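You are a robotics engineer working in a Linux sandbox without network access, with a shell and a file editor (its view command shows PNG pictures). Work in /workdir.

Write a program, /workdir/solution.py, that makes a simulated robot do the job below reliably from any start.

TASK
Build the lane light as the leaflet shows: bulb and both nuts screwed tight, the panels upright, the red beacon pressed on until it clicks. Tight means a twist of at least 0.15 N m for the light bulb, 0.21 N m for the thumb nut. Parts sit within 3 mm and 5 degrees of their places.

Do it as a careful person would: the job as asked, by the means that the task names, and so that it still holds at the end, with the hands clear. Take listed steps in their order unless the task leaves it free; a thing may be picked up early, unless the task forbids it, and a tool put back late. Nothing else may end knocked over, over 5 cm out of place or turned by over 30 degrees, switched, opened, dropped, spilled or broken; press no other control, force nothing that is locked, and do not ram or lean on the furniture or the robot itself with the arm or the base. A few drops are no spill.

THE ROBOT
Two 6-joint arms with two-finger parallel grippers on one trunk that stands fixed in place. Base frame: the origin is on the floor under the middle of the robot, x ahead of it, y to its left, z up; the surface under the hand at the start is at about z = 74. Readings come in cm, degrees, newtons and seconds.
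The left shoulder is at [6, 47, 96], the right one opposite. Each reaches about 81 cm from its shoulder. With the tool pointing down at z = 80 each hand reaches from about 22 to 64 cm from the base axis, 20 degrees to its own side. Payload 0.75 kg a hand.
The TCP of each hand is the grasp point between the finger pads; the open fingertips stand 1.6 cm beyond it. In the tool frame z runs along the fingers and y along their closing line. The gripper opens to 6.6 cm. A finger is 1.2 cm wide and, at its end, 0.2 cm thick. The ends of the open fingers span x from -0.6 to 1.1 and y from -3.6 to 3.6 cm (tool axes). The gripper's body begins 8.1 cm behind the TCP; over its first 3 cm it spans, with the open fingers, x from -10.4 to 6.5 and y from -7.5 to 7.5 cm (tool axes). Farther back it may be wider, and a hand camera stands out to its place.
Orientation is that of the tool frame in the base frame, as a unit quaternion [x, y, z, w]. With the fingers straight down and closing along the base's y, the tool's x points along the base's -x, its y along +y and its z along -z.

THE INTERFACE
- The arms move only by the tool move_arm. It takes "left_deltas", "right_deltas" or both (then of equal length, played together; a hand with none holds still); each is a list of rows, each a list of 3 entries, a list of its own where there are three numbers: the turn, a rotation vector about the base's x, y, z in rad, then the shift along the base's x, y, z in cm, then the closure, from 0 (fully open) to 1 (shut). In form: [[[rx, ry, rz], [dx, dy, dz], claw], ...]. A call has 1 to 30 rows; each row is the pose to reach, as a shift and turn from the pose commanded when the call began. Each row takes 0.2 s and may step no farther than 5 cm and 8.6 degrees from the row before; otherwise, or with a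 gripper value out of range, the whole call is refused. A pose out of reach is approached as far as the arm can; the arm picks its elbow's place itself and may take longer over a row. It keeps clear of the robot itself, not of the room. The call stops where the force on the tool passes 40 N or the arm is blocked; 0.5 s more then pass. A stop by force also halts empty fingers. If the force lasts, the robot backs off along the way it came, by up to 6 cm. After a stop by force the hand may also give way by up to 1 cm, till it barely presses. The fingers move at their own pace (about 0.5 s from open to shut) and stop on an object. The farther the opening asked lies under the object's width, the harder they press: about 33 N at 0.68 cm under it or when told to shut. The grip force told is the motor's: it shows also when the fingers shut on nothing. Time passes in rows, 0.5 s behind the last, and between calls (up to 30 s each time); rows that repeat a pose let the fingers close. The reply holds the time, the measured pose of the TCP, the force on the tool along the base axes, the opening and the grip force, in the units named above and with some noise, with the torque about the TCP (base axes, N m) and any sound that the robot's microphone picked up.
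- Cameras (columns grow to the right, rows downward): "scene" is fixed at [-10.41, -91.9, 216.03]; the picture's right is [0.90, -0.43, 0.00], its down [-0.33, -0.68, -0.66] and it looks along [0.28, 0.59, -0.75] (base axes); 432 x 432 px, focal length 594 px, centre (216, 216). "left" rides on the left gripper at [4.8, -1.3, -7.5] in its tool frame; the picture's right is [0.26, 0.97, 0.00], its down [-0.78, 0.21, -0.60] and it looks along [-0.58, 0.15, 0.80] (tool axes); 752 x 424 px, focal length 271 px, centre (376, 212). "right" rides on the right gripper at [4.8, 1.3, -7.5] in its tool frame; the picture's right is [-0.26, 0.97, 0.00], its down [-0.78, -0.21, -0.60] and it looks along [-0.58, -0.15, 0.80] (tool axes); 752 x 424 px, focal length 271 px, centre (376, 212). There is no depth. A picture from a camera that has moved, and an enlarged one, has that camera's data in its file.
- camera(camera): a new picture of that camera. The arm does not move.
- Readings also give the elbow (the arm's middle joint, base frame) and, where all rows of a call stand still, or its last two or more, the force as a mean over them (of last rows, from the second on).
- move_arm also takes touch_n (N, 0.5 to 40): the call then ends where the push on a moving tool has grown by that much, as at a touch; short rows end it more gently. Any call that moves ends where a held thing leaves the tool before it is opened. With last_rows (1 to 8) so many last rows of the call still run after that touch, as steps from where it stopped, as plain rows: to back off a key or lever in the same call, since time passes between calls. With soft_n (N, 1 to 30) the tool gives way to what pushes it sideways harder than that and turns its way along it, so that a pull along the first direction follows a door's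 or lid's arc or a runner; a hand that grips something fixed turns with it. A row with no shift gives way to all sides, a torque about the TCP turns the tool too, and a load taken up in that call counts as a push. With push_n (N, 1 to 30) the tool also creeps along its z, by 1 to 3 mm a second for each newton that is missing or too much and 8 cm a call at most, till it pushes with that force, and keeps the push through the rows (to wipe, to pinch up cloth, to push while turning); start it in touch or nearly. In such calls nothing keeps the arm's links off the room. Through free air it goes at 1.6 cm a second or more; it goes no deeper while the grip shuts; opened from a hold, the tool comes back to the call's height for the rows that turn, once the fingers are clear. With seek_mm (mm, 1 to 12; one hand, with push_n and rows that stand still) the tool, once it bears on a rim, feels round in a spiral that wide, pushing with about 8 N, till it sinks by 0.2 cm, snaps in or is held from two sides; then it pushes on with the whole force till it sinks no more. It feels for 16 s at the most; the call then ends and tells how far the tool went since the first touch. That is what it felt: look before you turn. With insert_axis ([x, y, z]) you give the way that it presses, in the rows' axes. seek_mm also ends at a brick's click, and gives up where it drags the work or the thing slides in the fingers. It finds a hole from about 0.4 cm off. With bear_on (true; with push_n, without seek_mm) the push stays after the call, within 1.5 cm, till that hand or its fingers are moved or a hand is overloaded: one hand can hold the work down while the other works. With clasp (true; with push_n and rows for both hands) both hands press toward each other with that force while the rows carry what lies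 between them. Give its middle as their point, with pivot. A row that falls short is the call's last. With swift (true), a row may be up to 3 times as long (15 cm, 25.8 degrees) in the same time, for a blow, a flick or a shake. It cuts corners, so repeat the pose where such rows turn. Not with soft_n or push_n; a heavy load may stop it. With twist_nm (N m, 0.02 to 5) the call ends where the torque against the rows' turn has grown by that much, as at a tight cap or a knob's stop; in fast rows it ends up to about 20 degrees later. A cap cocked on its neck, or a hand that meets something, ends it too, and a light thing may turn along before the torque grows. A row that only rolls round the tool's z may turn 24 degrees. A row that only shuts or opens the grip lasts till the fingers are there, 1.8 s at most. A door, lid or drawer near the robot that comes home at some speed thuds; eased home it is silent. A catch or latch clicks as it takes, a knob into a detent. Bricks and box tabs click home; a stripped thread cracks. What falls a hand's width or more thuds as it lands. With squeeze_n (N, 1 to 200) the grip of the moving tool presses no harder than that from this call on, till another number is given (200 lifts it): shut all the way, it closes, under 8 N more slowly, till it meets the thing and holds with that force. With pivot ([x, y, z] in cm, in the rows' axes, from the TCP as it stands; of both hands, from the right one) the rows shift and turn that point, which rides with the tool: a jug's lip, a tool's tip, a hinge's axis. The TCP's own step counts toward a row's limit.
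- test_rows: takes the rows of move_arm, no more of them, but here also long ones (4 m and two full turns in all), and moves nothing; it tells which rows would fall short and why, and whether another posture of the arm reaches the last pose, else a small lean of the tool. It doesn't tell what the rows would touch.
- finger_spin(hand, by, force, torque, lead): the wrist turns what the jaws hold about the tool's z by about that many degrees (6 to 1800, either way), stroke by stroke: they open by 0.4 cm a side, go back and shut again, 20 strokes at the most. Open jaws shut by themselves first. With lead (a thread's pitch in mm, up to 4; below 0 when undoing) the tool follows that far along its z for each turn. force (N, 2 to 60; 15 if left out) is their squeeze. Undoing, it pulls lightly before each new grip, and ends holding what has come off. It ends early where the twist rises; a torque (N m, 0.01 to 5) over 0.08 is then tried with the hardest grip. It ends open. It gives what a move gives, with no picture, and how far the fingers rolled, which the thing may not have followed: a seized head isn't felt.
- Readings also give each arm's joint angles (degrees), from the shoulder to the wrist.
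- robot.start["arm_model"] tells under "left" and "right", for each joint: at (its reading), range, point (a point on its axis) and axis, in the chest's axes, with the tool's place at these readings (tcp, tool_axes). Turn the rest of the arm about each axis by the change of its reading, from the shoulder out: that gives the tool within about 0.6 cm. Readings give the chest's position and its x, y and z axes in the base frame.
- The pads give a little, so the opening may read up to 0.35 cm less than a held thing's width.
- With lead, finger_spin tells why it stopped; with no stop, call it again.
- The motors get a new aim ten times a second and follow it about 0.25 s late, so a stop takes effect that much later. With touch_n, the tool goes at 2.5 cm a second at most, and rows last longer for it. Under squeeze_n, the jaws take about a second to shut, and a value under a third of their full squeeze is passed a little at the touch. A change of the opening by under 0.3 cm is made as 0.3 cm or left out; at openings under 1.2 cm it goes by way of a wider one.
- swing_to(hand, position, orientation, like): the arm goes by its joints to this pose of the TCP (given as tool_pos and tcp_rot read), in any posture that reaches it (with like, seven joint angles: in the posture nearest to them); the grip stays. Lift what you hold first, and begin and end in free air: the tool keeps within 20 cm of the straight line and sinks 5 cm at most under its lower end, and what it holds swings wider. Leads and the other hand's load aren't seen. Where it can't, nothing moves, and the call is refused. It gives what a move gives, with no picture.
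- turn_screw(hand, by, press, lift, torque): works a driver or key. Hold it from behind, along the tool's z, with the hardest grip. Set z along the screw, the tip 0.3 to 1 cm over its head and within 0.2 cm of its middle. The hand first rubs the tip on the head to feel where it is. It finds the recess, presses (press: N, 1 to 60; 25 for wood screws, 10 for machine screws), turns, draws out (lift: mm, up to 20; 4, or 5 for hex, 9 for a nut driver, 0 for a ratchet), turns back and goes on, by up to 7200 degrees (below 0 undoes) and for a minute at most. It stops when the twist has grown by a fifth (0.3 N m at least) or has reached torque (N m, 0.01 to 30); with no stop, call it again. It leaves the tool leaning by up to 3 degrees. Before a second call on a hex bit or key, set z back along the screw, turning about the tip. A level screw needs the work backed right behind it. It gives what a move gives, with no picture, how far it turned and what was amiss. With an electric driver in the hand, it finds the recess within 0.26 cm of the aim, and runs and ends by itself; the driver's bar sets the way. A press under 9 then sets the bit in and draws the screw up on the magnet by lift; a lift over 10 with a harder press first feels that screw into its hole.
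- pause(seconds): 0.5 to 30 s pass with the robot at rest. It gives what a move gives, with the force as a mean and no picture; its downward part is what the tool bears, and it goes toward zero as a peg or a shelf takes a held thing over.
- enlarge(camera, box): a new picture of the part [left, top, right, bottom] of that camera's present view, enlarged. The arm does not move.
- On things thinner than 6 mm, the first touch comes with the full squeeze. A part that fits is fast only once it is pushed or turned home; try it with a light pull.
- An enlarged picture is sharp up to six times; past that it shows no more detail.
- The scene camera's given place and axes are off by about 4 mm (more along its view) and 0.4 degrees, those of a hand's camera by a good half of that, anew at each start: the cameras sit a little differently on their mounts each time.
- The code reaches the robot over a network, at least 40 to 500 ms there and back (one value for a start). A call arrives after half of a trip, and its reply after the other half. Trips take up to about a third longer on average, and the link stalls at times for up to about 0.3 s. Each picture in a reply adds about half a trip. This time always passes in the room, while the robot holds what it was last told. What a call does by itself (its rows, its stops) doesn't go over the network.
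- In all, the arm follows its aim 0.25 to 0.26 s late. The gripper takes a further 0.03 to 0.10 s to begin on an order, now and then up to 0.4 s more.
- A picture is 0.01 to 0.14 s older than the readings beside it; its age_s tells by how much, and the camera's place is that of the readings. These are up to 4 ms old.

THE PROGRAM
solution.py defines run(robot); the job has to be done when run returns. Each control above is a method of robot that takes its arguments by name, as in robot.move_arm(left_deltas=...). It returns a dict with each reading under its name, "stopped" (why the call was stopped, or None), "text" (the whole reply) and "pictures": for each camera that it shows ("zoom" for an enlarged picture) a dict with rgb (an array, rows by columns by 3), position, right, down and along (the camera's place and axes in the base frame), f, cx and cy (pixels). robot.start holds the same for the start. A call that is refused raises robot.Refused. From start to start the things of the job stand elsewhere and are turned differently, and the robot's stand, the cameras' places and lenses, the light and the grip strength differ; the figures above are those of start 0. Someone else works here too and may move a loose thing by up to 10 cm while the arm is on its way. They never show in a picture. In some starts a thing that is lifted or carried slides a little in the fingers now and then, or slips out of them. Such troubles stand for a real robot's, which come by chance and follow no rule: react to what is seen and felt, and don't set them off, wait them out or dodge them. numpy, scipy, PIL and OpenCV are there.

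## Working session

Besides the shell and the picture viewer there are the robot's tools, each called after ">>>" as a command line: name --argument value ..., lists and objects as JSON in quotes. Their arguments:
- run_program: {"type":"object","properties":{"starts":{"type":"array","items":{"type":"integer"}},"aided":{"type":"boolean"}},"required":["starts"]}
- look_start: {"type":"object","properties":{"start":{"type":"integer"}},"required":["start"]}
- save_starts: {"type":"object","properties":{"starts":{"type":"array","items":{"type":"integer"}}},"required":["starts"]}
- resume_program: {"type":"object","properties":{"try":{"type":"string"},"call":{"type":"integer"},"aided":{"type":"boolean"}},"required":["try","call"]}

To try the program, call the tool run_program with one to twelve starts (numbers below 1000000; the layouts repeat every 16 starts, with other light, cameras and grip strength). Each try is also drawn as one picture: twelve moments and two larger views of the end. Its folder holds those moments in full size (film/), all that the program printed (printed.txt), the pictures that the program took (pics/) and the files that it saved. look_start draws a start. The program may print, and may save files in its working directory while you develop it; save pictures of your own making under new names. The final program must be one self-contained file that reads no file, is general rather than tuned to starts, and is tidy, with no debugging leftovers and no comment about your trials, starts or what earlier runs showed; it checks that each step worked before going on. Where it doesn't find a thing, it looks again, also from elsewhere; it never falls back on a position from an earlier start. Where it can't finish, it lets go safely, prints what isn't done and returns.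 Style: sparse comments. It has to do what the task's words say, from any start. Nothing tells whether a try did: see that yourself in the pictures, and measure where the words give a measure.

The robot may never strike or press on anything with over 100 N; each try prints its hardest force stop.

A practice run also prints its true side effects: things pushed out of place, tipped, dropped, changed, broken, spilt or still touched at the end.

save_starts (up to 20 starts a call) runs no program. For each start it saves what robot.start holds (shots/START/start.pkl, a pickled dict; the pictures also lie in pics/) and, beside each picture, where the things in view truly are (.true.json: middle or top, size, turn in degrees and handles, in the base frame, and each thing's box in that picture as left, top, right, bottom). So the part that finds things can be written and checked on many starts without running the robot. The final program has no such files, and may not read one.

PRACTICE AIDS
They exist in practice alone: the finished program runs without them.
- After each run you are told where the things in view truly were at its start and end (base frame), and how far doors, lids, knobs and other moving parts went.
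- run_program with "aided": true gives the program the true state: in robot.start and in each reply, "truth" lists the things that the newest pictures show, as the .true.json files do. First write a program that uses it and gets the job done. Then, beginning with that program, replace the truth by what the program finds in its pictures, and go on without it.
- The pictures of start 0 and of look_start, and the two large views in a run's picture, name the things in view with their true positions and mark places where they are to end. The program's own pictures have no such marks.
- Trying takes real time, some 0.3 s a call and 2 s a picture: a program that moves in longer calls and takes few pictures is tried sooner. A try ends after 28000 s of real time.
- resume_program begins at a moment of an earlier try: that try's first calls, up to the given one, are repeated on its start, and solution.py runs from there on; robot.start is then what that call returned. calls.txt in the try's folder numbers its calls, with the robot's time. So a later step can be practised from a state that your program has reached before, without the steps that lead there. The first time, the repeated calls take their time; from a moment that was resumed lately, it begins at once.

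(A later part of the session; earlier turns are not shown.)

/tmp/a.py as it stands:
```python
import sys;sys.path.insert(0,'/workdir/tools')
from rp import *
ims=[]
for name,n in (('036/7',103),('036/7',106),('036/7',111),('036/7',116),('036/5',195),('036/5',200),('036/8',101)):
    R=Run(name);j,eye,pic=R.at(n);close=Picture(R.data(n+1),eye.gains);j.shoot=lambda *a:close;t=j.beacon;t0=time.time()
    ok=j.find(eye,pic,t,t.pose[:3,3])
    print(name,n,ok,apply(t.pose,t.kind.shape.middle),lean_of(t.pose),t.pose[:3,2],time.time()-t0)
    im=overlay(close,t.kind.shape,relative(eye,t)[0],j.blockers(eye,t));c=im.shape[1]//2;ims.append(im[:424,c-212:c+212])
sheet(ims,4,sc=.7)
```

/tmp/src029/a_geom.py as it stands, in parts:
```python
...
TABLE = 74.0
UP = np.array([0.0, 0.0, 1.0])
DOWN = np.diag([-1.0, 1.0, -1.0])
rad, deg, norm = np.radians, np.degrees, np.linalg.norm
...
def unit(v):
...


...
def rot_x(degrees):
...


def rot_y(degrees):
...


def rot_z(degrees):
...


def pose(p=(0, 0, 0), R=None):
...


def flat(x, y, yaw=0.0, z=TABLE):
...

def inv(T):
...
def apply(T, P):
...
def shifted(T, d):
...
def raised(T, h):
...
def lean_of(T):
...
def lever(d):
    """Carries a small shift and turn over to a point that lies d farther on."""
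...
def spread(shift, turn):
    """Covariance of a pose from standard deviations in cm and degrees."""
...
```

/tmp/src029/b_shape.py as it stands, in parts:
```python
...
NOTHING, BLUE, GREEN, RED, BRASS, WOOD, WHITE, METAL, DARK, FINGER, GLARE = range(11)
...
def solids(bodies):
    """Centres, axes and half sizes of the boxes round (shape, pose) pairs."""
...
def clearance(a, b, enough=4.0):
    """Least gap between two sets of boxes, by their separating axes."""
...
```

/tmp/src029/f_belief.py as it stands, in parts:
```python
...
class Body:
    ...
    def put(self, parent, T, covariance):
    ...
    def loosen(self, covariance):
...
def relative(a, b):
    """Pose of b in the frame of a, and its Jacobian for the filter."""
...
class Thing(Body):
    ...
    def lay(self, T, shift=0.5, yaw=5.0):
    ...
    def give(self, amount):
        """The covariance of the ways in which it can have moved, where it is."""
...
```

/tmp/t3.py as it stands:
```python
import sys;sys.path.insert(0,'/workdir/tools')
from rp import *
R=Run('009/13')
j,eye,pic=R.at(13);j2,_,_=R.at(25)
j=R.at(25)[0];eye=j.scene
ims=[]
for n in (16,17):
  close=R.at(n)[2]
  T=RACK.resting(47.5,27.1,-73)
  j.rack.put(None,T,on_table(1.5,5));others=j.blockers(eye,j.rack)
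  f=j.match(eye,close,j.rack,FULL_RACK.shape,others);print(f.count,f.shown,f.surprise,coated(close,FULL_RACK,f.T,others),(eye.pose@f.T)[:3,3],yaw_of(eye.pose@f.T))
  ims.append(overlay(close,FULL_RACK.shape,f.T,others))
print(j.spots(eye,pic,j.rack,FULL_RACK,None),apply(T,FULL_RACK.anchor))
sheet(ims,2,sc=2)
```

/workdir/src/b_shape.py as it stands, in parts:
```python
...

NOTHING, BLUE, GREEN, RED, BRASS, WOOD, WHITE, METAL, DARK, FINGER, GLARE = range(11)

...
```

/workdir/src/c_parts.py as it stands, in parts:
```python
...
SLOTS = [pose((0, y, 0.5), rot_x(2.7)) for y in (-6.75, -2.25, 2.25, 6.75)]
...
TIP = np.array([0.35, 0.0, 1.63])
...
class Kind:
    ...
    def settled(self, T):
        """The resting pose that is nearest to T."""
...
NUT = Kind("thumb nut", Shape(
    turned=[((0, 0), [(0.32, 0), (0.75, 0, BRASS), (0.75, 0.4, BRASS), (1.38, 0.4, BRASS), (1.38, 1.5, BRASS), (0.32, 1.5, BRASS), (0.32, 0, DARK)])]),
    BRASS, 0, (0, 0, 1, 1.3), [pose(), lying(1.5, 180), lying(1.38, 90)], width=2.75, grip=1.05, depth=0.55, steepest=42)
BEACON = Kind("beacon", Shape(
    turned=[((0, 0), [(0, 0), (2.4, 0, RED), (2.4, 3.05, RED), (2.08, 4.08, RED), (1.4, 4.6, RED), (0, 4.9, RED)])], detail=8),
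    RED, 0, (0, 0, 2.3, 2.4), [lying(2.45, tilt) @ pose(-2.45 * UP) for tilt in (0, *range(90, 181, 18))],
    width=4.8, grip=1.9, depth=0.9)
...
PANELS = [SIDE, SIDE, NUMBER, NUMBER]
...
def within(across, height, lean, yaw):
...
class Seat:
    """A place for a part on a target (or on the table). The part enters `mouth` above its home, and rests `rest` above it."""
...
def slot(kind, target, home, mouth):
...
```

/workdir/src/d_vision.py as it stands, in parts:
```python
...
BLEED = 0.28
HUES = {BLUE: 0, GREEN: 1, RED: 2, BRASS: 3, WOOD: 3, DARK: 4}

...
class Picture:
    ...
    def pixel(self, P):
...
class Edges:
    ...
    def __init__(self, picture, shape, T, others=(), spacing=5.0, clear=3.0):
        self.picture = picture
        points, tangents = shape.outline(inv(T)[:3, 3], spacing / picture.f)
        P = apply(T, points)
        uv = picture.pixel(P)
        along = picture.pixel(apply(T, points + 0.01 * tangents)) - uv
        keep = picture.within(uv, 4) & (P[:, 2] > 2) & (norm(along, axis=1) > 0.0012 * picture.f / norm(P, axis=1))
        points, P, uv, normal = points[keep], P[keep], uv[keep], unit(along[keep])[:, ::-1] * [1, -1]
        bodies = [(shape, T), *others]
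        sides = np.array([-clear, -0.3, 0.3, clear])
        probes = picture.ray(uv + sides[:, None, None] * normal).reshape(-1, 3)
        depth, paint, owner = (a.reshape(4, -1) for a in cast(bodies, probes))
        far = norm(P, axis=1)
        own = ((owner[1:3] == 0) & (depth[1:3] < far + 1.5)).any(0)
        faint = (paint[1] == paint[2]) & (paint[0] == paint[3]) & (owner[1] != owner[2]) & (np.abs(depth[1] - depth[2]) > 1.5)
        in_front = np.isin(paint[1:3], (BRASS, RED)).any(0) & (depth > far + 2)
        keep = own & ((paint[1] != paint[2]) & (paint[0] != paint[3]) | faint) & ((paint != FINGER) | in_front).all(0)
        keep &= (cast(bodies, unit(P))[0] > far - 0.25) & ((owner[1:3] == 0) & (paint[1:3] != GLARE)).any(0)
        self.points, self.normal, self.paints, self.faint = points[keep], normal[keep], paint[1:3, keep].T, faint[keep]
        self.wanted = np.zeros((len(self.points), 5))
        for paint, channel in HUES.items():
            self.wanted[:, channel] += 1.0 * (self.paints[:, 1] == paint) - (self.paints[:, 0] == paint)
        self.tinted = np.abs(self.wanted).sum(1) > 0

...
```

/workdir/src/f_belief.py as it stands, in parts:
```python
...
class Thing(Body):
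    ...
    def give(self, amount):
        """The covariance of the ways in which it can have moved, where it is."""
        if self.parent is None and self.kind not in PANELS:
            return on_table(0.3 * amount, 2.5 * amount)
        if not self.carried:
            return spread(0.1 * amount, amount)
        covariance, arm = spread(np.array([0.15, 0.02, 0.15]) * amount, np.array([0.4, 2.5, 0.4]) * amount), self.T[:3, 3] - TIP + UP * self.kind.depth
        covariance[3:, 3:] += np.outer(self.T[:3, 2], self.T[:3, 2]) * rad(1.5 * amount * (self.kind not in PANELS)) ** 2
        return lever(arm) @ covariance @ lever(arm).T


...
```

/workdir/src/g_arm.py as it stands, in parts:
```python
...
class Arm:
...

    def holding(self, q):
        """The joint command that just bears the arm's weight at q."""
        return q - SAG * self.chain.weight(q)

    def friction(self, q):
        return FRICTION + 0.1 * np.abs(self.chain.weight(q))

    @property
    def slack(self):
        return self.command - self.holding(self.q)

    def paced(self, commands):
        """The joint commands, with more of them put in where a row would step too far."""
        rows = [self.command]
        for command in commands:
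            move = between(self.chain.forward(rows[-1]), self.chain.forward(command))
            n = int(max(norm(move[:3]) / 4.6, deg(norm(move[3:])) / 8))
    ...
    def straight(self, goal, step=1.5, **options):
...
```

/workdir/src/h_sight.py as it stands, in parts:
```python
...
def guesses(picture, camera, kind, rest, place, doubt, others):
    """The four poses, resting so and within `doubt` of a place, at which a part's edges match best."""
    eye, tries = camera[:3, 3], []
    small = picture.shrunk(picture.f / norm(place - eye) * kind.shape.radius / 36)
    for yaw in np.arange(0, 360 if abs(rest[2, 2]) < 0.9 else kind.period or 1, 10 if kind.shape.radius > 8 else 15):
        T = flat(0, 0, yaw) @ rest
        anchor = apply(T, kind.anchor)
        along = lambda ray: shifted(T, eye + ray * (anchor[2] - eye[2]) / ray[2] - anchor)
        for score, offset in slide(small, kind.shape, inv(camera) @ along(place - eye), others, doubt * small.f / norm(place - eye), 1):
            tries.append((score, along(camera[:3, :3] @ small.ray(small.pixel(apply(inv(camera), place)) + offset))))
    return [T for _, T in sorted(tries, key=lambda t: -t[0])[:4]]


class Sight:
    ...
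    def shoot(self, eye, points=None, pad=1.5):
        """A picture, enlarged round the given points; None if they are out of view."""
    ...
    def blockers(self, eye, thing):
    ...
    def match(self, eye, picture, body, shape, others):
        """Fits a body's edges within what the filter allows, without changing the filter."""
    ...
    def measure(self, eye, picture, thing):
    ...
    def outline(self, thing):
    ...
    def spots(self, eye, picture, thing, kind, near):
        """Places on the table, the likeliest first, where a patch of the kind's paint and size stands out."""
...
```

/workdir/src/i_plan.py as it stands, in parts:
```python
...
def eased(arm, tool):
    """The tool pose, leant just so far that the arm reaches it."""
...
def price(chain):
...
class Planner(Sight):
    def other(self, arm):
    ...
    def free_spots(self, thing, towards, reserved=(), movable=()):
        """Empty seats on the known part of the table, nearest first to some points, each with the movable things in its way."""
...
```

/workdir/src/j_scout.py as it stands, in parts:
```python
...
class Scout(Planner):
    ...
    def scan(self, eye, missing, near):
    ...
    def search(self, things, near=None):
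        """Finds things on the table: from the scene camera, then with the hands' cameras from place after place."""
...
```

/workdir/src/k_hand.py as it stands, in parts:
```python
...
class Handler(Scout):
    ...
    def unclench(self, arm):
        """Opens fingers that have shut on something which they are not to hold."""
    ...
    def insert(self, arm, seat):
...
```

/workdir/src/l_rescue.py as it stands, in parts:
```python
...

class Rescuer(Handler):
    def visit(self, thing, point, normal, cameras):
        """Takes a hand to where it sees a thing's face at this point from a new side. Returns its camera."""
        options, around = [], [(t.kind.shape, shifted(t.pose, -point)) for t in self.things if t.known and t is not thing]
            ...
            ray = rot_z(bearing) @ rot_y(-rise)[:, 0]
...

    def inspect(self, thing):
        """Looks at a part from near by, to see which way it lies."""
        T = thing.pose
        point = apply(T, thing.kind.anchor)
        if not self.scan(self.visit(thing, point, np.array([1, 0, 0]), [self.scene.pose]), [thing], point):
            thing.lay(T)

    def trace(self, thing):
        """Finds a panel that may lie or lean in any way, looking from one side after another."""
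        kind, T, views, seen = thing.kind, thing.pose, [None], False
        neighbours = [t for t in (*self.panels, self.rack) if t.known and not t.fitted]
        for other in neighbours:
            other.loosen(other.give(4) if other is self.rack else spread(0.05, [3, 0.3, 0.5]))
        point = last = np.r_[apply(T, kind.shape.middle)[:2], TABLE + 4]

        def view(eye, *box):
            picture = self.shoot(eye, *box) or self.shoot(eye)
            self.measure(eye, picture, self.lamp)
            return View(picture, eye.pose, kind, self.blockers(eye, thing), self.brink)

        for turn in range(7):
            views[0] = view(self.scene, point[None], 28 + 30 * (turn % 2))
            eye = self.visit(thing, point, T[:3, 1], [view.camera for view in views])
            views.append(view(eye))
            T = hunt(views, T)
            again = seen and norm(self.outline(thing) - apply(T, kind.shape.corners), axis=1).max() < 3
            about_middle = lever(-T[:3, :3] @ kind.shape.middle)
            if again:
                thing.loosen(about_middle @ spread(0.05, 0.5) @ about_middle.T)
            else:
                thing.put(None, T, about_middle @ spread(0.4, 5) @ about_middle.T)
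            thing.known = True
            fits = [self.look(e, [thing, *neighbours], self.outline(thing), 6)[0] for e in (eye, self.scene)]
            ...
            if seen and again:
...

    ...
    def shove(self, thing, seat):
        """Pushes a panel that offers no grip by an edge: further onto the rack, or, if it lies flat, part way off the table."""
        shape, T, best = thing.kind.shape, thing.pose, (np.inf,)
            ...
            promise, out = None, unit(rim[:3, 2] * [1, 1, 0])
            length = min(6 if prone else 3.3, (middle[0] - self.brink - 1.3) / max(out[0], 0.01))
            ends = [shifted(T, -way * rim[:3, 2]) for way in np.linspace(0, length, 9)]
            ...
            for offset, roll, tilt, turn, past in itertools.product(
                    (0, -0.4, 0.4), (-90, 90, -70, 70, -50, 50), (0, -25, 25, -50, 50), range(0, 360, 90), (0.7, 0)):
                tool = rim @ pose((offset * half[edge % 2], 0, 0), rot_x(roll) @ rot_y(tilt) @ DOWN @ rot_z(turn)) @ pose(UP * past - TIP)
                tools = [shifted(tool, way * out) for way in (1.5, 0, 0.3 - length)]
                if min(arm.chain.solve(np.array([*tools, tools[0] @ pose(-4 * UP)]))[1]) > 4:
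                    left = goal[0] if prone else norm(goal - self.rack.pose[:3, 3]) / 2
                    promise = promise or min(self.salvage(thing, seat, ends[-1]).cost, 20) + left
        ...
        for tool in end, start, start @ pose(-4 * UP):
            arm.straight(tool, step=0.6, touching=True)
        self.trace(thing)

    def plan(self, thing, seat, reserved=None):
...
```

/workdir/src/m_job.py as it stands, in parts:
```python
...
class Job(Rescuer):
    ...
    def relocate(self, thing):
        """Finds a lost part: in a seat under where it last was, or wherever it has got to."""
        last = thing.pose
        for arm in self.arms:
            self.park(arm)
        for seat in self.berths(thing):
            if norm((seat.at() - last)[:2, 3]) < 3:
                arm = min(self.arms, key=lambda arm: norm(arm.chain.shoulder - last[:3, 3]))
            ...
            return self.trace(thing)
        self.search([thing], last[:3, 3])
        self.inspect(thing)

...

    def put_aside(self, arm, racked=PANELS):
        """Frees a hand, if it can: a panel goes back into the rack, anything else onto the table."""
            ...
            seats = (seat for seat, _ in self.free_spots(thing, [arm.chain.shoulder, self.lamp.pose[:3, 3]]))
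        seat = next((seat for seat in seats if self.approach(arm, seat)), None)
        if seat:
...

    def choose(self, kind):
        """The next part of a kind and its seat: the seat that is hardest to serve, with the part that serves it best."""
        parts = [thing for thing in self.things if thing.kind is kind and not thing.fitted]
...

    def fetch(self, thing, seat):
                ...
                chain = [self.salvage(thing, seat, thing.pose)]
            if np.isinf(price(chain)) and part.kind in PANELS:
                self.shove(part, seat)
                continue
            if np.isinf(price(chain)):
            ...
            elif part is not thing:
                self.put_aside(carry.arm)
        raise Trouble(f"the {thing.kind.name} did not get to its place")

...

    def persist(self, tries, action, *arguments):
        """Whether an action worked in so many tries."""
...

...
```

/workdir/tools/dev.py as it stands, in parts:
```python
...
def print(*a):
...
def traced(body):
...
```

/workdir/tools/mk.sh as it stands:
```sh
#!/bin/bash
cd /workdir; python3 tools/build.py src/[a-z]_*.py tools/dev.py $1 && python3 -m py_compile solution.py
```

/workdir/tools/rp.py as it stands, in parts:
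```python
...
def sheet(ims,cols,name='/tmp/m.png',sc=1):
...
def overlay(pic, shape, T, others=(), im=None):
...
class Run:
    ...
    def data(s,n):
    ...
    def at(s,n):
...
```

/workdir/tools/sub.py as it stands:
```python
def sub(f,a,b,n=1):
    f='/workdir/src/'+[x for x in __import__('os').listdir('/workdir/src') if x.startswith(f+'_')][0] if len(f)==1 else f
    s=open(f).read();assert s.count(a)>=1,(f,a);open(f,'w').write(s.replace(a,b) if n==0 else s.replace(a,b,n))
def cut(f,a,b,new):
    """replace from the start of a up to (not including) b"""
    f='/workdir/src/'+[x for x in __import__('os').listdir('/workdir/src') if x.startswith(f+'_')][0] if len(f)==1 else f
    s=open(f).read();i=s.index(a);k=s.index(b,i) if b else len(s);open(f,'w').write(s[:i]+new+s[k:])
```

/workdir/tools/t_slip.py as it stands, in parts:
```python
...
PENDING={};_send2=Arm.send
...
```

```bash
cd /workdir && python3 - <<'E'
import sys; sys.path.insert(0,'/workdir/tools')
from sub import *
sub('b','NOTHING, BLUE, GREEN, RED, BRASS, WOOD, WHITE, METAL, DARK, FINGER, GLARE = range(11)','NOTHING, BLUE, GREEN, RED, BRASS, WOOD, WHITE, METAL, DARK, FINGER, GLARE, MAROON = range(12)')
sub('c','[(0, 0), (2.4, 0, RED), (2.4, 3.05, RED), (2.08, 4.08, RED), (1.4, 4.6, RED), (0, 4.9, RED)])], detail=8),\n    RED,','[(0, 0), (1.8, 0, MAROON), (2.4, 0, RED), (2.4, 3.05, RED), (2.08, 4.08, RED), (1.4, 4.6, RED), (0, 4.9, RED)])],\n    detail=8), RED,')
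sub('d','WOOD: 3, DARK: 4}','WOOD: 3, DARK: 4, MAROON: 4}')
sub('d','for paint, channel in HUES.items():','for paint, channel in *HUES.items(), (MAROON, HUES[RED]):')
E
python3 /tmp/a.py
```

```text
036/7 103 True [ 47.36 -15.71  76.45] 143.9960616959368 [ 0.46  0.37 -0.81] 6.288671970367432
036/7 106 True [ 47.39 -16.21  76.45] 143.95618053809292 [ 0.54  0.23 -0.81] 11.199449300765991
036/7 111 True [ 46.06 -16.72  76.45] 179.99808439714334 [-0.  0. -1.] 6.077418088912964
036/7 116 True [ 48.24 -17.74  76.45] 107.96588322568361 [-0.5   0.81 -0.31] 15.182483434677124
036/5 195 True [42.25 -4.75 76.45] 89.99760760566448 [-0.85 -0.52  0.  ] 5.909304618835449
036/5 200 False [40.88 -4.15 76.45] 180.0 [ 0.  0. -1.] 14.024797677993774
036/8 101 False [ 20.14 -45.67  76.45] 180.0 [ 0.  0. -1.] 4.859328508377075
```

View /tmp/m.png

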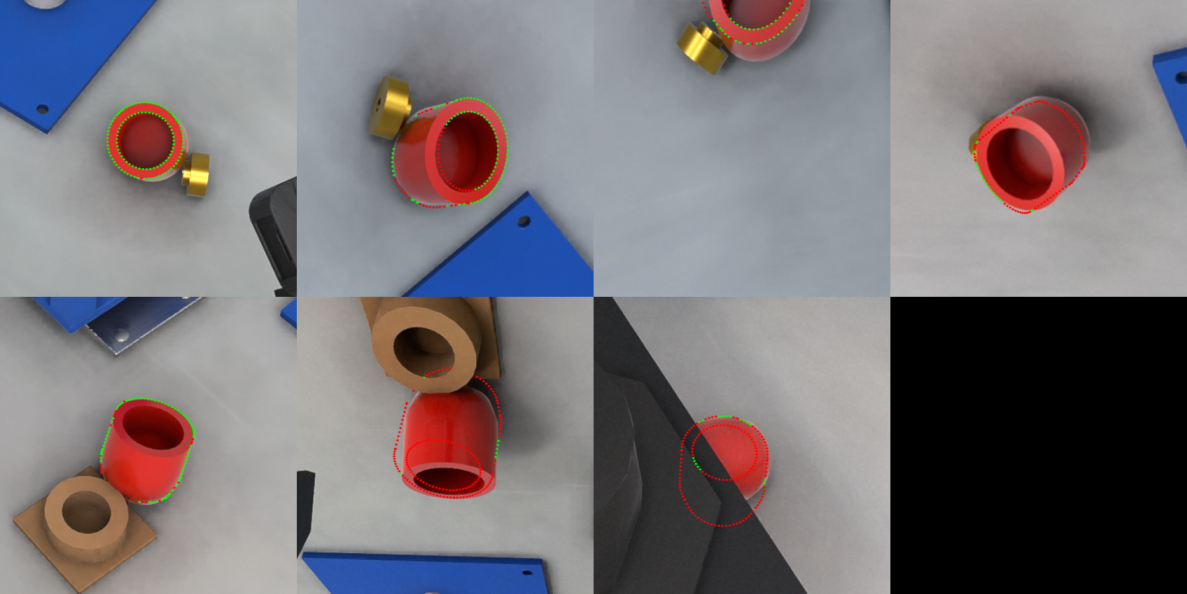

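```bash
cd /workdir && python3 - <<'E'
import sys; sys.path.insert(0,'/workdir/tools')
from sub import *
sub('h','360 if abs(rest[2, 2]) < 0.9 else','360 if 20 < lean_of(rest) < 175 else')
cut('l','    def inspect(self, thing):','    def trace(self, thing):','''    def inspect(self, thing):
        """Looks at a part from near by, to see which way it lies."""
        T = thing.pose
        point = apply(T, thing.kind.anchor)
        eye = self.visit(thing, point, np.array([1, 0, 0]), [self.scene.pose])
        if not self.scan(eye, [thing], point):
            thing.lay(T)
        if thing.kind in (NUT, BEACON):
            self.orient(thing, [eye, self.scene, self.other(eye.arm).eye])

    def orient(self, thing, eyes):
        """Finds the direction of a round part's axis that best fits the pictures of all these cameras."""
        shape = thing.kind.shape
        middle = apply(thing.pose, shape.middle)
        views = [(eye, self.shoot(eye, middle[None], 2 + shape.radius), self.blockers(eye, thing)) for eye in eyes]

        def merit(T, views):
            thing.suppose(T, 0.7, 7)
            return sum(max(self.match(eye, picture, thing, shape, others).merit, 0) for eye, picture, others in views if picture)

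        poses = [pose(middle, rot_z(yaw) @ rot_y(tilt)) @ pose(-shape.middle) for tilt in range(0, 181, 18)
                 for yaw in np.arange(0, 360, 20 / max(np.sin(rad(tilt)), 0.01))]
        poses = sorted(poses, key=lambda T: -merit(T, views[:1]))[:16]
        thing.suppose(max([thing.kind.settled(poses[0]), *poses], key=lambda T: merit(T, views)), 0.7, 7)
        for eye, picture, _ in views:
            self.measure(eye, picture, thing)
        if norm((thing.kind.settled(thing.pose) - thing.pose)[:3, 2:]) < 0.25:
            thing.lay(thing.kind.settled(thing.pose))

''')
sub('l','''            about_middle = lever(-T[:3, :3] @ kind.shape.middle)
            if again:
                thing.loosen(about_middle @ spread(0.05, 0.5) @ about_middle.T)
            else:
                thing.put(None, T, about_middle @ spread(0.4, 5) @ about_middle.T)
''','''            if again:
                thing.loosen(thing.give(0.5))
            else:
                thing.suppose(T, 0.4, 5)
''')
sub('f','''    @property
    def carried(self):''','''    def suppose(self, T, shift, turn):
        about_middle = lever(-T[:3, :3] @ self.kind.shape.middle)
        self.put(None, T, about_middle @ spread(shift, turn) @ about_middle.T)

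    @property
    def carried(self):''')
sub('f','if self.parent is None and self.kind not in PANELS:','if self.parent is None and self.kind not in PANELS and not self.fallen:')
sub('m','''        self.search([thing], last[:3, 3])
''','''        hints = self.spots(self.scene, self.shoot(self.scene), thing, thing.kind, last[:3, 3])[:1]
        eyes = itertools.chain([self.scene], (self.visit(thing, hint, UP, [self.scene.pose]) for hint in hints))
        if not any(self.scan(eye, [thing], last[:3, 3]) for eye in eyes):
            self.search([thing], last[:3, 3])
''')
E
grep -n "def trace" -B3 src/l_rescue.py; python3 /tmp/a.py
```

```text
138-        if norm((thing.kind.settled(thing.pose) - thing.pose)[:3, 2:]) < 0.25:
139-            thing.lay(thing.kind.settled(thing.pose))
140-
141:    def trace(self, thing):
036/7 103 True [ 47.36 -15.71  76.45] 143.9960616959368 [ 0.46  0.37 -0.81] 7.032660007476807
036/7 106 True [ 47.39 -16.21  76.45] 143.95618053809292 [ 0.54  0.23 -0.81] 8.123828649520874
036/7 111 True [ 46.06 -16.72  76.45] 179.99808439714334 [-0.  0. -1.] 6.144339561462402
036/7 116 True [ 48.24 -17.74  76.45] 107.96588322568361 [-0.5   0.81 -0.31] 15.163104772567749
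036/5 195 True [42.18 -4.79 76.45] 162.01564892773513 [-0.3  -0.07 -0.95] 8.84880518913269
036/5 200 True [41.68 -4.43 76.45] 162.00225508821248 [-0.3  -0.06 -0.95] 15.835823059082031
036/8 101 False [ 20.14 -45.67  76.45] 180.0 [ 0.  0. -1.] 5.6630144119262695
```

```bash
cd /workdir && cat > /tmp/b.py <<'E'
import sys;sys.path.insert(0,'/workdir/tools')
from rp import *
import re
def one(a):
    name,n,line=a
    R=Run(name);k=max(x for x in R.states if x<=n and R.calls[x][1]=='camera');j,eye,pic=R.at(k)
    pos=np.array(re.search(r'\[([^\]]*)\] lean',line)[1].split(),float)
    t=min([t for t in j.things if t.kind.name in line],key=lambda t:norm(apply(t.pose,t.kind.shape.middle)-pos))
    def best(e,ns):
        c=[Picture(R.data(x),e.gains) for x in ns if x in R.files and R.calls[x][2]['camera']==e.name and R.calls[x][1]=='enlarge']
        c=[p for p in c if p.within(p.pixel(apply(inv(e.pose),pos)),40)]
        return c[-1] if c else None
    pics={eye.name:best(eye,range(k,n+1)),'scene':best(j.scene,range(k-14,k))}
    j.shoot=lambda e,*a:pics.get(e.name);t.known=True
    t.T=shifted(t.T,pos-apply(t.T,t.kind.shape.middle))
    t0=time.time();j.orient(t,[eye,j.scene]);dt=time.time()-t0
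    ims=[]
    for e in eye,j.scene:
        p=pics[e.name]
        if p: 
            im=overlay(p,t.kind.shape,relative(e,t)[0],j.blockers(e,t));c=im.shape[1]//2;ims.append(im[62:362,c-150:c+150])
        else: ims.append(np.zeros((300,300,3),np.uint8))
    return f"{name} {n} {line[line.index('FOUND')+6:].strip()} -> {apply(t.pose,t.kind.shape.middle)} {lean_of(t.pose):.0f} {dt:.0f}s",ims
C=[(f'036/{s}',int(l[1:l.index(']')]),l) for s in (2,7,8,10,5,11) for l in open(f'runs/036_start{s}/log.txt') if 'FOUND' in l]
from multiprocessing import Pool
out=Pool(2).map(one,C,1)
for s,_ in out: print(re.sub(' +',' ',s))
sheet([i for _,ims in out for i in ims],12,sc=.45)
E
python3 /tmp/b.py
```

```text
036/2 54 thumb nut [ 33.59 -13.08 75.38] lean 90 TRUE [33.9, -13.1, 75.3] tilt 90 -> [ 33.68 -12.99 75.38] 90 47s
036/2 81 beacon [ 43.05 -34.83 76.4 ] lean 90 TRUE [43.4, -34.9, 76.4] tilt 90 -> [ 43.18 -34.78 76.39] 91 43s
036/2 129 thumb nut [35.5 -3.44 74.75] lean 180 TRUE [35.9, -3.7, 74.7] tilt 180 -> [35.7 -3.54 74.75] 180 47s
036/7 53 thumb nut [ 41.21 -24.42 74.75] lean 0 TRUE [40.9, -23.7, 74.7] tilt 0 -> [ 41.11 -24.27 74.75] 0 40s
036/7 77 thumb nut [ 48.57 -18.95 75.38] lean 90 TRUE [48.5, -18.3, 75.3] tilt 90 -> [ 48.59 -18.97 75.38] 90 54s
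036/7 118 beacon [ 47.4 -16.17 76.54] lean 112 TRUE [47.2, -15.5, 76.5] tilt 148 -> [ 47.13 -16.24 76.89] 147 43s
036/8 70 thumb nut [32.27 1.06 75.38] lean 90 TRUE [32.0, 1.1, 75.3] tilt 90 -> [32.09 1.14 75.38] 90 42s
036/8 222 thumb nut [ 43.65 -17.04 75.38] lean 90 TRUE [43.4, -17.0, 75.3] tilt 90 -> [ 43.6 -17.07 75.38] 90 53s
036/10 243 thumb nut [34.05 7.91 75.38] lean 90 TRUE [33.7, 7.7, 75.3] tilt 90 -> [34.07 7.97 75.38] 90 59s
036/5 56 thumb nut [ 52.38 -19.29 74.75] lean 0 TRUE [52.7, -19.8, 74.7] tilt 0 -> [ 52.38 -19.42 74.75] 0 42s
036/5 81 thumb nut [ 54.03 -19.65 74.75] lean 0 TRUE [54.4, -20.1, 74.7] tilt 0 -> [ 54.07 -19.75 74.75] 0 45s
036/5 106 thumb nut [ 54.39 -32. 75.38] lean 90 TRUE [55.0, -32.4, 75.3] tilt 90 -> [ 54.41 -32.12 75.38] 90 26s
036/5 202 beacon [42.26 -4.74 76.4 ] lean 90 TRUE [42.2, -4.7, 76.5] tilt 163 -> [42.24 -4.72 76.38] 164 43s
036/5 216 beacon [42.27 -4.74 76.4 ] lean 90 TRUE [42.2, -4.7, 76.5] tilt 163 -> [42.23 -4.77 76.46] 164 40s
036/5 254 thumb nut [35.57 13.15 74.75] lean 0 TRUE [35.3, 13.1, 74.7] tilt 0 -> [35.57 13.16 74.75] 0 50s
036/5 277 thumb nut [37.7 8.48 74.75] lean 180 TRUE [37.5, 8.5, 74.7] tilt 180 -> [37.7 8.48 74.75] 180 48s
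036/11 53 thumb nut [ 34.44 -28.53 74.75] lean 180 -> [ 34.52 -28.51 74.75] 180 43s
036/11 104 beacon [ 42.43 -29.68 76.45] lean 0 TRUE [42.2, -29.4, 76.4] tilt 0 -> [ 42.15 -29.72 76.45] 0 40s
036/11 127 beacon [ 36.81 -46.15 76.4 ] lean 90 TRUE [36.6, -45.9, 76.4] tilt 90 -> [ 36.86 -46.17 76.44] 91 36s
036/11 178 thumb nut [ 61.08 -18.74 74.75] lean 180 TRUE [60.7, -18.4, 74.7] tilt 180 -> [ 61.02 -18.79 74.75] 180 42s
```

View /tmp/m.png

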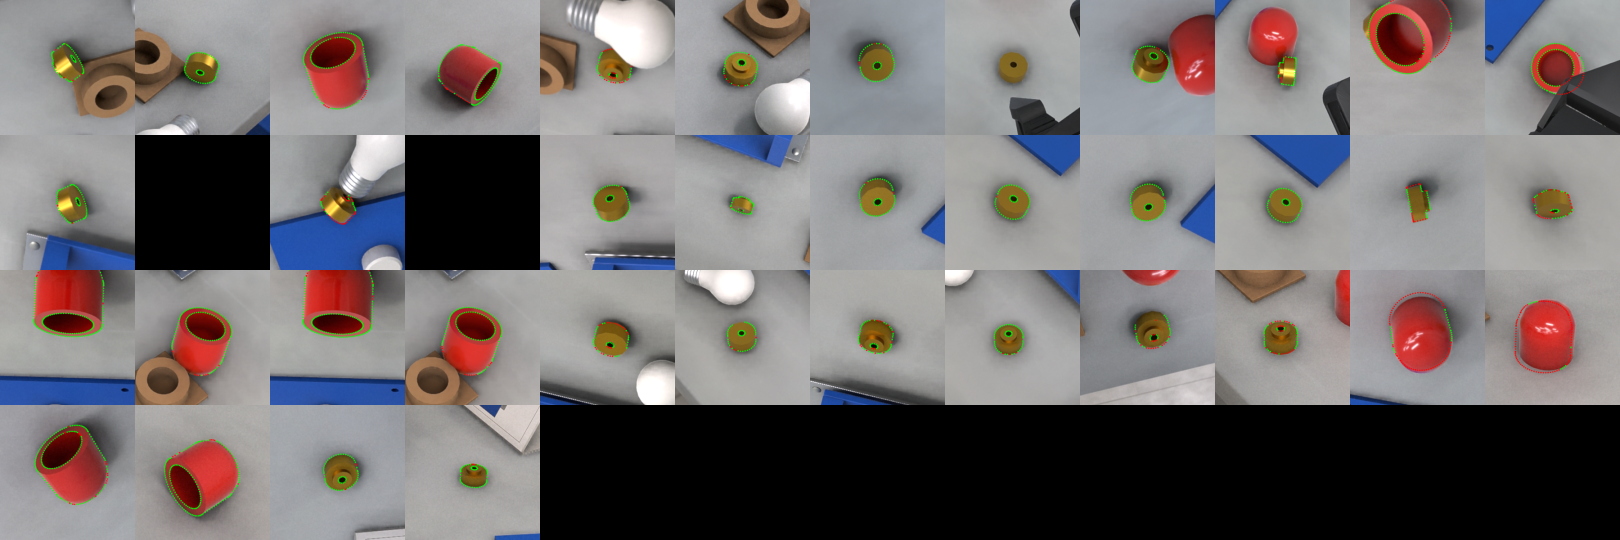

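```bash
cd /workdir && python3 - <<'E'
import sys; sys.path.insert(0,'/workdir/tools')
from sub import *
sub('l','''class Rescuer(Handler):
''','''def rims(kind, T):
    """Where a part can be pushed: frames with z pointing out of it and y off its face, and half the width at each."""
    if kind in PANELS:
        half = kind.shape.halves[0, [0, 2]]
        return [(T @ pose(kind.shape.middle, rot_y(90 * edge)) @ pose(UP * half[1 - edge % 2]), half[edge % 2]) for edge in range(4)]
    return [(pose(apply(T, kind.anchor), rot_z(bearing) @ rot_x(90)) @ pose(UP * kind.width / 2), 0.3) for bearing in range(0, 360, 30)]


class Rescuer(Handler):
''')
cut('l','        """Pushes a panel that offers no grip','            length = min(','''        """Pushes a part that offers no grip to where it does: a panel further onto the rack or, if it lies flat, part way off the table."""
        shape, T, best = thing.kind.shape, thing.pose, (np.inf,)
        middle, prone = apply(T, shape.middle), self.outline(thing)[:, 2].max() < TABLE + 1.2
        others = solids([(t.kind.shape, t.pose) for t in self.things if t.known and t is not thing])
        for arm, (rim, half) in itertools.product(self.arms, rims(thing.kind, T)):
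            obstacles, promise, out = self.obstacles(arm, [thing], False), None, unit(rim[:3, 2] * [1, 1, 0])
            haven = self.rack.pose[:3, 3] if thing.kind in PANELS else [self.brink + 14, *middle[1:]]
''')
sub('l','offset * half[edge % 2], 0, 0), rot_x(roll)','offset * half, 0, 0), rot_x(roll)')
sub('l','range(0, 360, 90), (0.7, 0)):','range(0, 360, 90), (0.7, 0.3, 0)):')
sub('l','norm(goal - self.rack.pose[:3, 3]) / 2','norm(goal - haven) / 2')
sub('l','''            arm.straight(tool, step=0.6, touching=True)
        self.trace(thing)
''','''            arm.straight(tool, step=0.6, touching=True)
''')
sub('m','''            if np.isinf(price(chain)) and part.kind in PANELS:
                self.shove(part, seat)
''','''            if np.isinf(price(chain)) and part is not self.roof:
                self.shove(part, seat)
                self.relocate(part)
''')
E
cat > /tmp/b.py <<'E'
import sys;sys.path.insert(0,'/workdir/tools')
from rp import *
class Stop(Exception): pass
def one(a):
    name,n,pos=a
    R=Run(name);j,eye,pic=R.at(min(x for x in R.states if x>n) if max(R.states)>n else max(R.states))
    if not any(t.known and t.fallen for t in j.nuts):
        t=min(j.nuts,key=lambda t:t.known);t.lay(flat(*pos)@NUT.rests[1])
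    t=min(j.nuts,key=lambda t:norm(t.pose[:2,3]-pos));t0=time.time()
    def engage(arm): 
        f=sys._getframe(1).f_locals;raise Stop(f"{arm.name} cost {f['best'][0]:.1f} start {apply(f['start'],TIP)} end {apply(f['end'],TIP)} z {f['end'][:3,2]}")
    j.engage=engage
    try: j.shove(t,j.seats[NUT][0])
    except Exception as e: return f"{name} {apply(t.pose,NUT.shape.middle)} axis {t.pose[:3,2]} {e!r} {time.time()-t0:.0f}s"
from multiprocessing import Pool
for s in Pool(2).map(one,[('036/2',54,(33.6,-13)),('036/7',77,(48.6,-19)),('036/11',178,(61.08,-18.74))],1): print(s)
E
python3 /tmp/b.py
```

```text
036/2 [ 33.59 -13.08  75.38] axis [-0.44  0.9   0.  ] Stop('right cost 11.2 start [ 32.04 -10.37  74.68] end [ 34.29 -14.26  74.68] z [ 0. -0. -1.]') 7s
036/7 [ 48.57 -18.95  75.38] axis [ 0.71 -0.71 -0.  ] Stop('right cost 17.0 start [ 46.32 -17.58  75.11] end [ 50.21 -19.83  75.11] z [ 0.21  0.37 -0.91]') 6s
036/11 [ 61.07 -18.75  74.75] axis [ 0.  0. -1.] Stop('right cost 18.7 start [ 63.56 -20.18  74.5 ] end [ 59.66 -17.93  74.5 ] z [ 0.21  0.37 -0.91]') 5s
```

```bash
cd /workdir && python3 - <<'E'
import sys; sys.path.insert(0,'/workdir/tools')
from sub import *
cut('m','    def put_aside(self, arm, racked=PANELS):','        seat = next((seat for seat in seats if self.approach','''    def put_aside(self, arm, anyhow=False):
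        """Frees a hand, if it can: a panel goes back into the rack, anything else onto the table, upright or `anyhow`."""
        thing = arm.held
        seats = (seat for seat, _ in self.free_spots(thing, [arm.chain.shoulder, self.lamp.pose[:3, 3]]))
        if anyhow:
            T = pose(R=DOWN @ thing.T[:3, :3])
            T = raised(T, -apply(T, thing.kind.shape.corners)[:, 2].min())
            seats = (Seat(None, flat(*seat.at()[:2, 3]) @ T) for seat in seats)
        elif thing.kind in PANELS:
            others = solids([(t.kind.shape, t.pose) for t in self.panels if t is not thing])
            seats = [slot(thing.kind, self.rack, T, 1.5) for T in SLOTS]
            seats = [seat for seat in seats if clearance(solids([(thing.kind.shape, seat.at())]), others) > 1.5]
''')
sub('m','''    def choose(self, kind):
''','''    def empty_hands(self, but=None):
        for arm in self.arms:
            if arm.held and arm.held.kind is not but and not self.put_aside(arm):
                self.put_aside(arm, anyhow=True)

    def choose(self, kind):
''')
sub('m','''        for arm in self.arms:
            if arm.held and arm.held.kind is not kind:
                self.put_aside(arm)
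''','''        self.empty_hands(but=kind)
''')
sub('m','''        for arm in self.arms:
            if arm.held and not self.put_aside(arm):
                self.put_aside(arm, racked=())
''','''        self.empty_hands()
''')
sub('m','''                self.put_aside(carry.arm)
''','''                self.empty_hands()
''')
cut('m','''        for arm in self.arms:
            if arm not in self.parked and arm.pose[2, 3] < TABLE + 30:''','    def persist(','''        for arm in sorted(set(self.arms) - self.parked, key=lambda arm: (bool(arm.held), arm.side)):
            self.unclench(arm)
            if not arm.held and self.other(arm).held and norm((arm.pose - self.other(arm).pose)[:3, 3]) < 14:
                arm.straight(eased(arm, arm.pose @ pose(-6 * UP)))
            elif arm.pose[2, 3] < TABLE + 30:
                (self.lift_out if arm.held else self.withdraw)(arm)

''')
E
sed -n '/def recover/,/def persist/p' src/m_job.py; cat tools/t_slip.py | head -30
```

```text
    def recover(self):
        """Takes the working hands up and clear."""
        for arm in sorted(set(self.arms) - self.parked, key=lambda arm: (bool(arm.held), arm.side)):
            self.unclench(arm)
            if not arm.held and self.other(arm).held and norm((arm.pose - self.other(arm).pose)[:3, 3]) < 14:
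                arm.straight(eased(arm, arm.pose @ pose(-6 * UP)))
            elif arm.pose[2, 3] < TABLE + 30:
                (self.lift_out if arm.held else self.withdraw)(arm)

    def persist(self, tries, action, *arguments):
class Claws:
    def __init__(s,v): s.v=list(v)
    def __float__(s): return s.v.pop(0) if len(s.v)>1 else s.v[0]
PENDING={};_send2=Arm.send
def send2(self,commands,**k):
    if self.held in PENDING and len(commands)>6:
        t=self.held;n=PENDING.pop(t);LOG('DROP',t.kind.name,n)
        commands=(self.paced(commands)+[commands[-1]]*9)[:n+3];self.claw=Claws([1.]*n+[1-(t.kind.width+1.2)/JAWS])
        _send(self,commands);self.claw=1.;_send(self,[self.command]*5)
    return _send2(self,commands,**k)
Arm.send=send2
```

```bash
cd /workdir && cat tools/t_slip.py > tools/t3.py && cat >> tools/t3.py <<'E'
_survey=Job.survey
def survey(j):
    _survey(j);rng=np.random.default_rng(int(abs(j.robot.start['left_tool_pos'][0])*1000))
    for t in (*j.nuts,j.beacon,j.roof,j.bulb): PENDING[t]=int(rng.integers(1,6))
Job.survey=survey
run=traced(run)
E
cat tools/full.py; tools/mk.sh tools/t3.py && cp -r src old/src_037
```

```text
run=traced(run)
```

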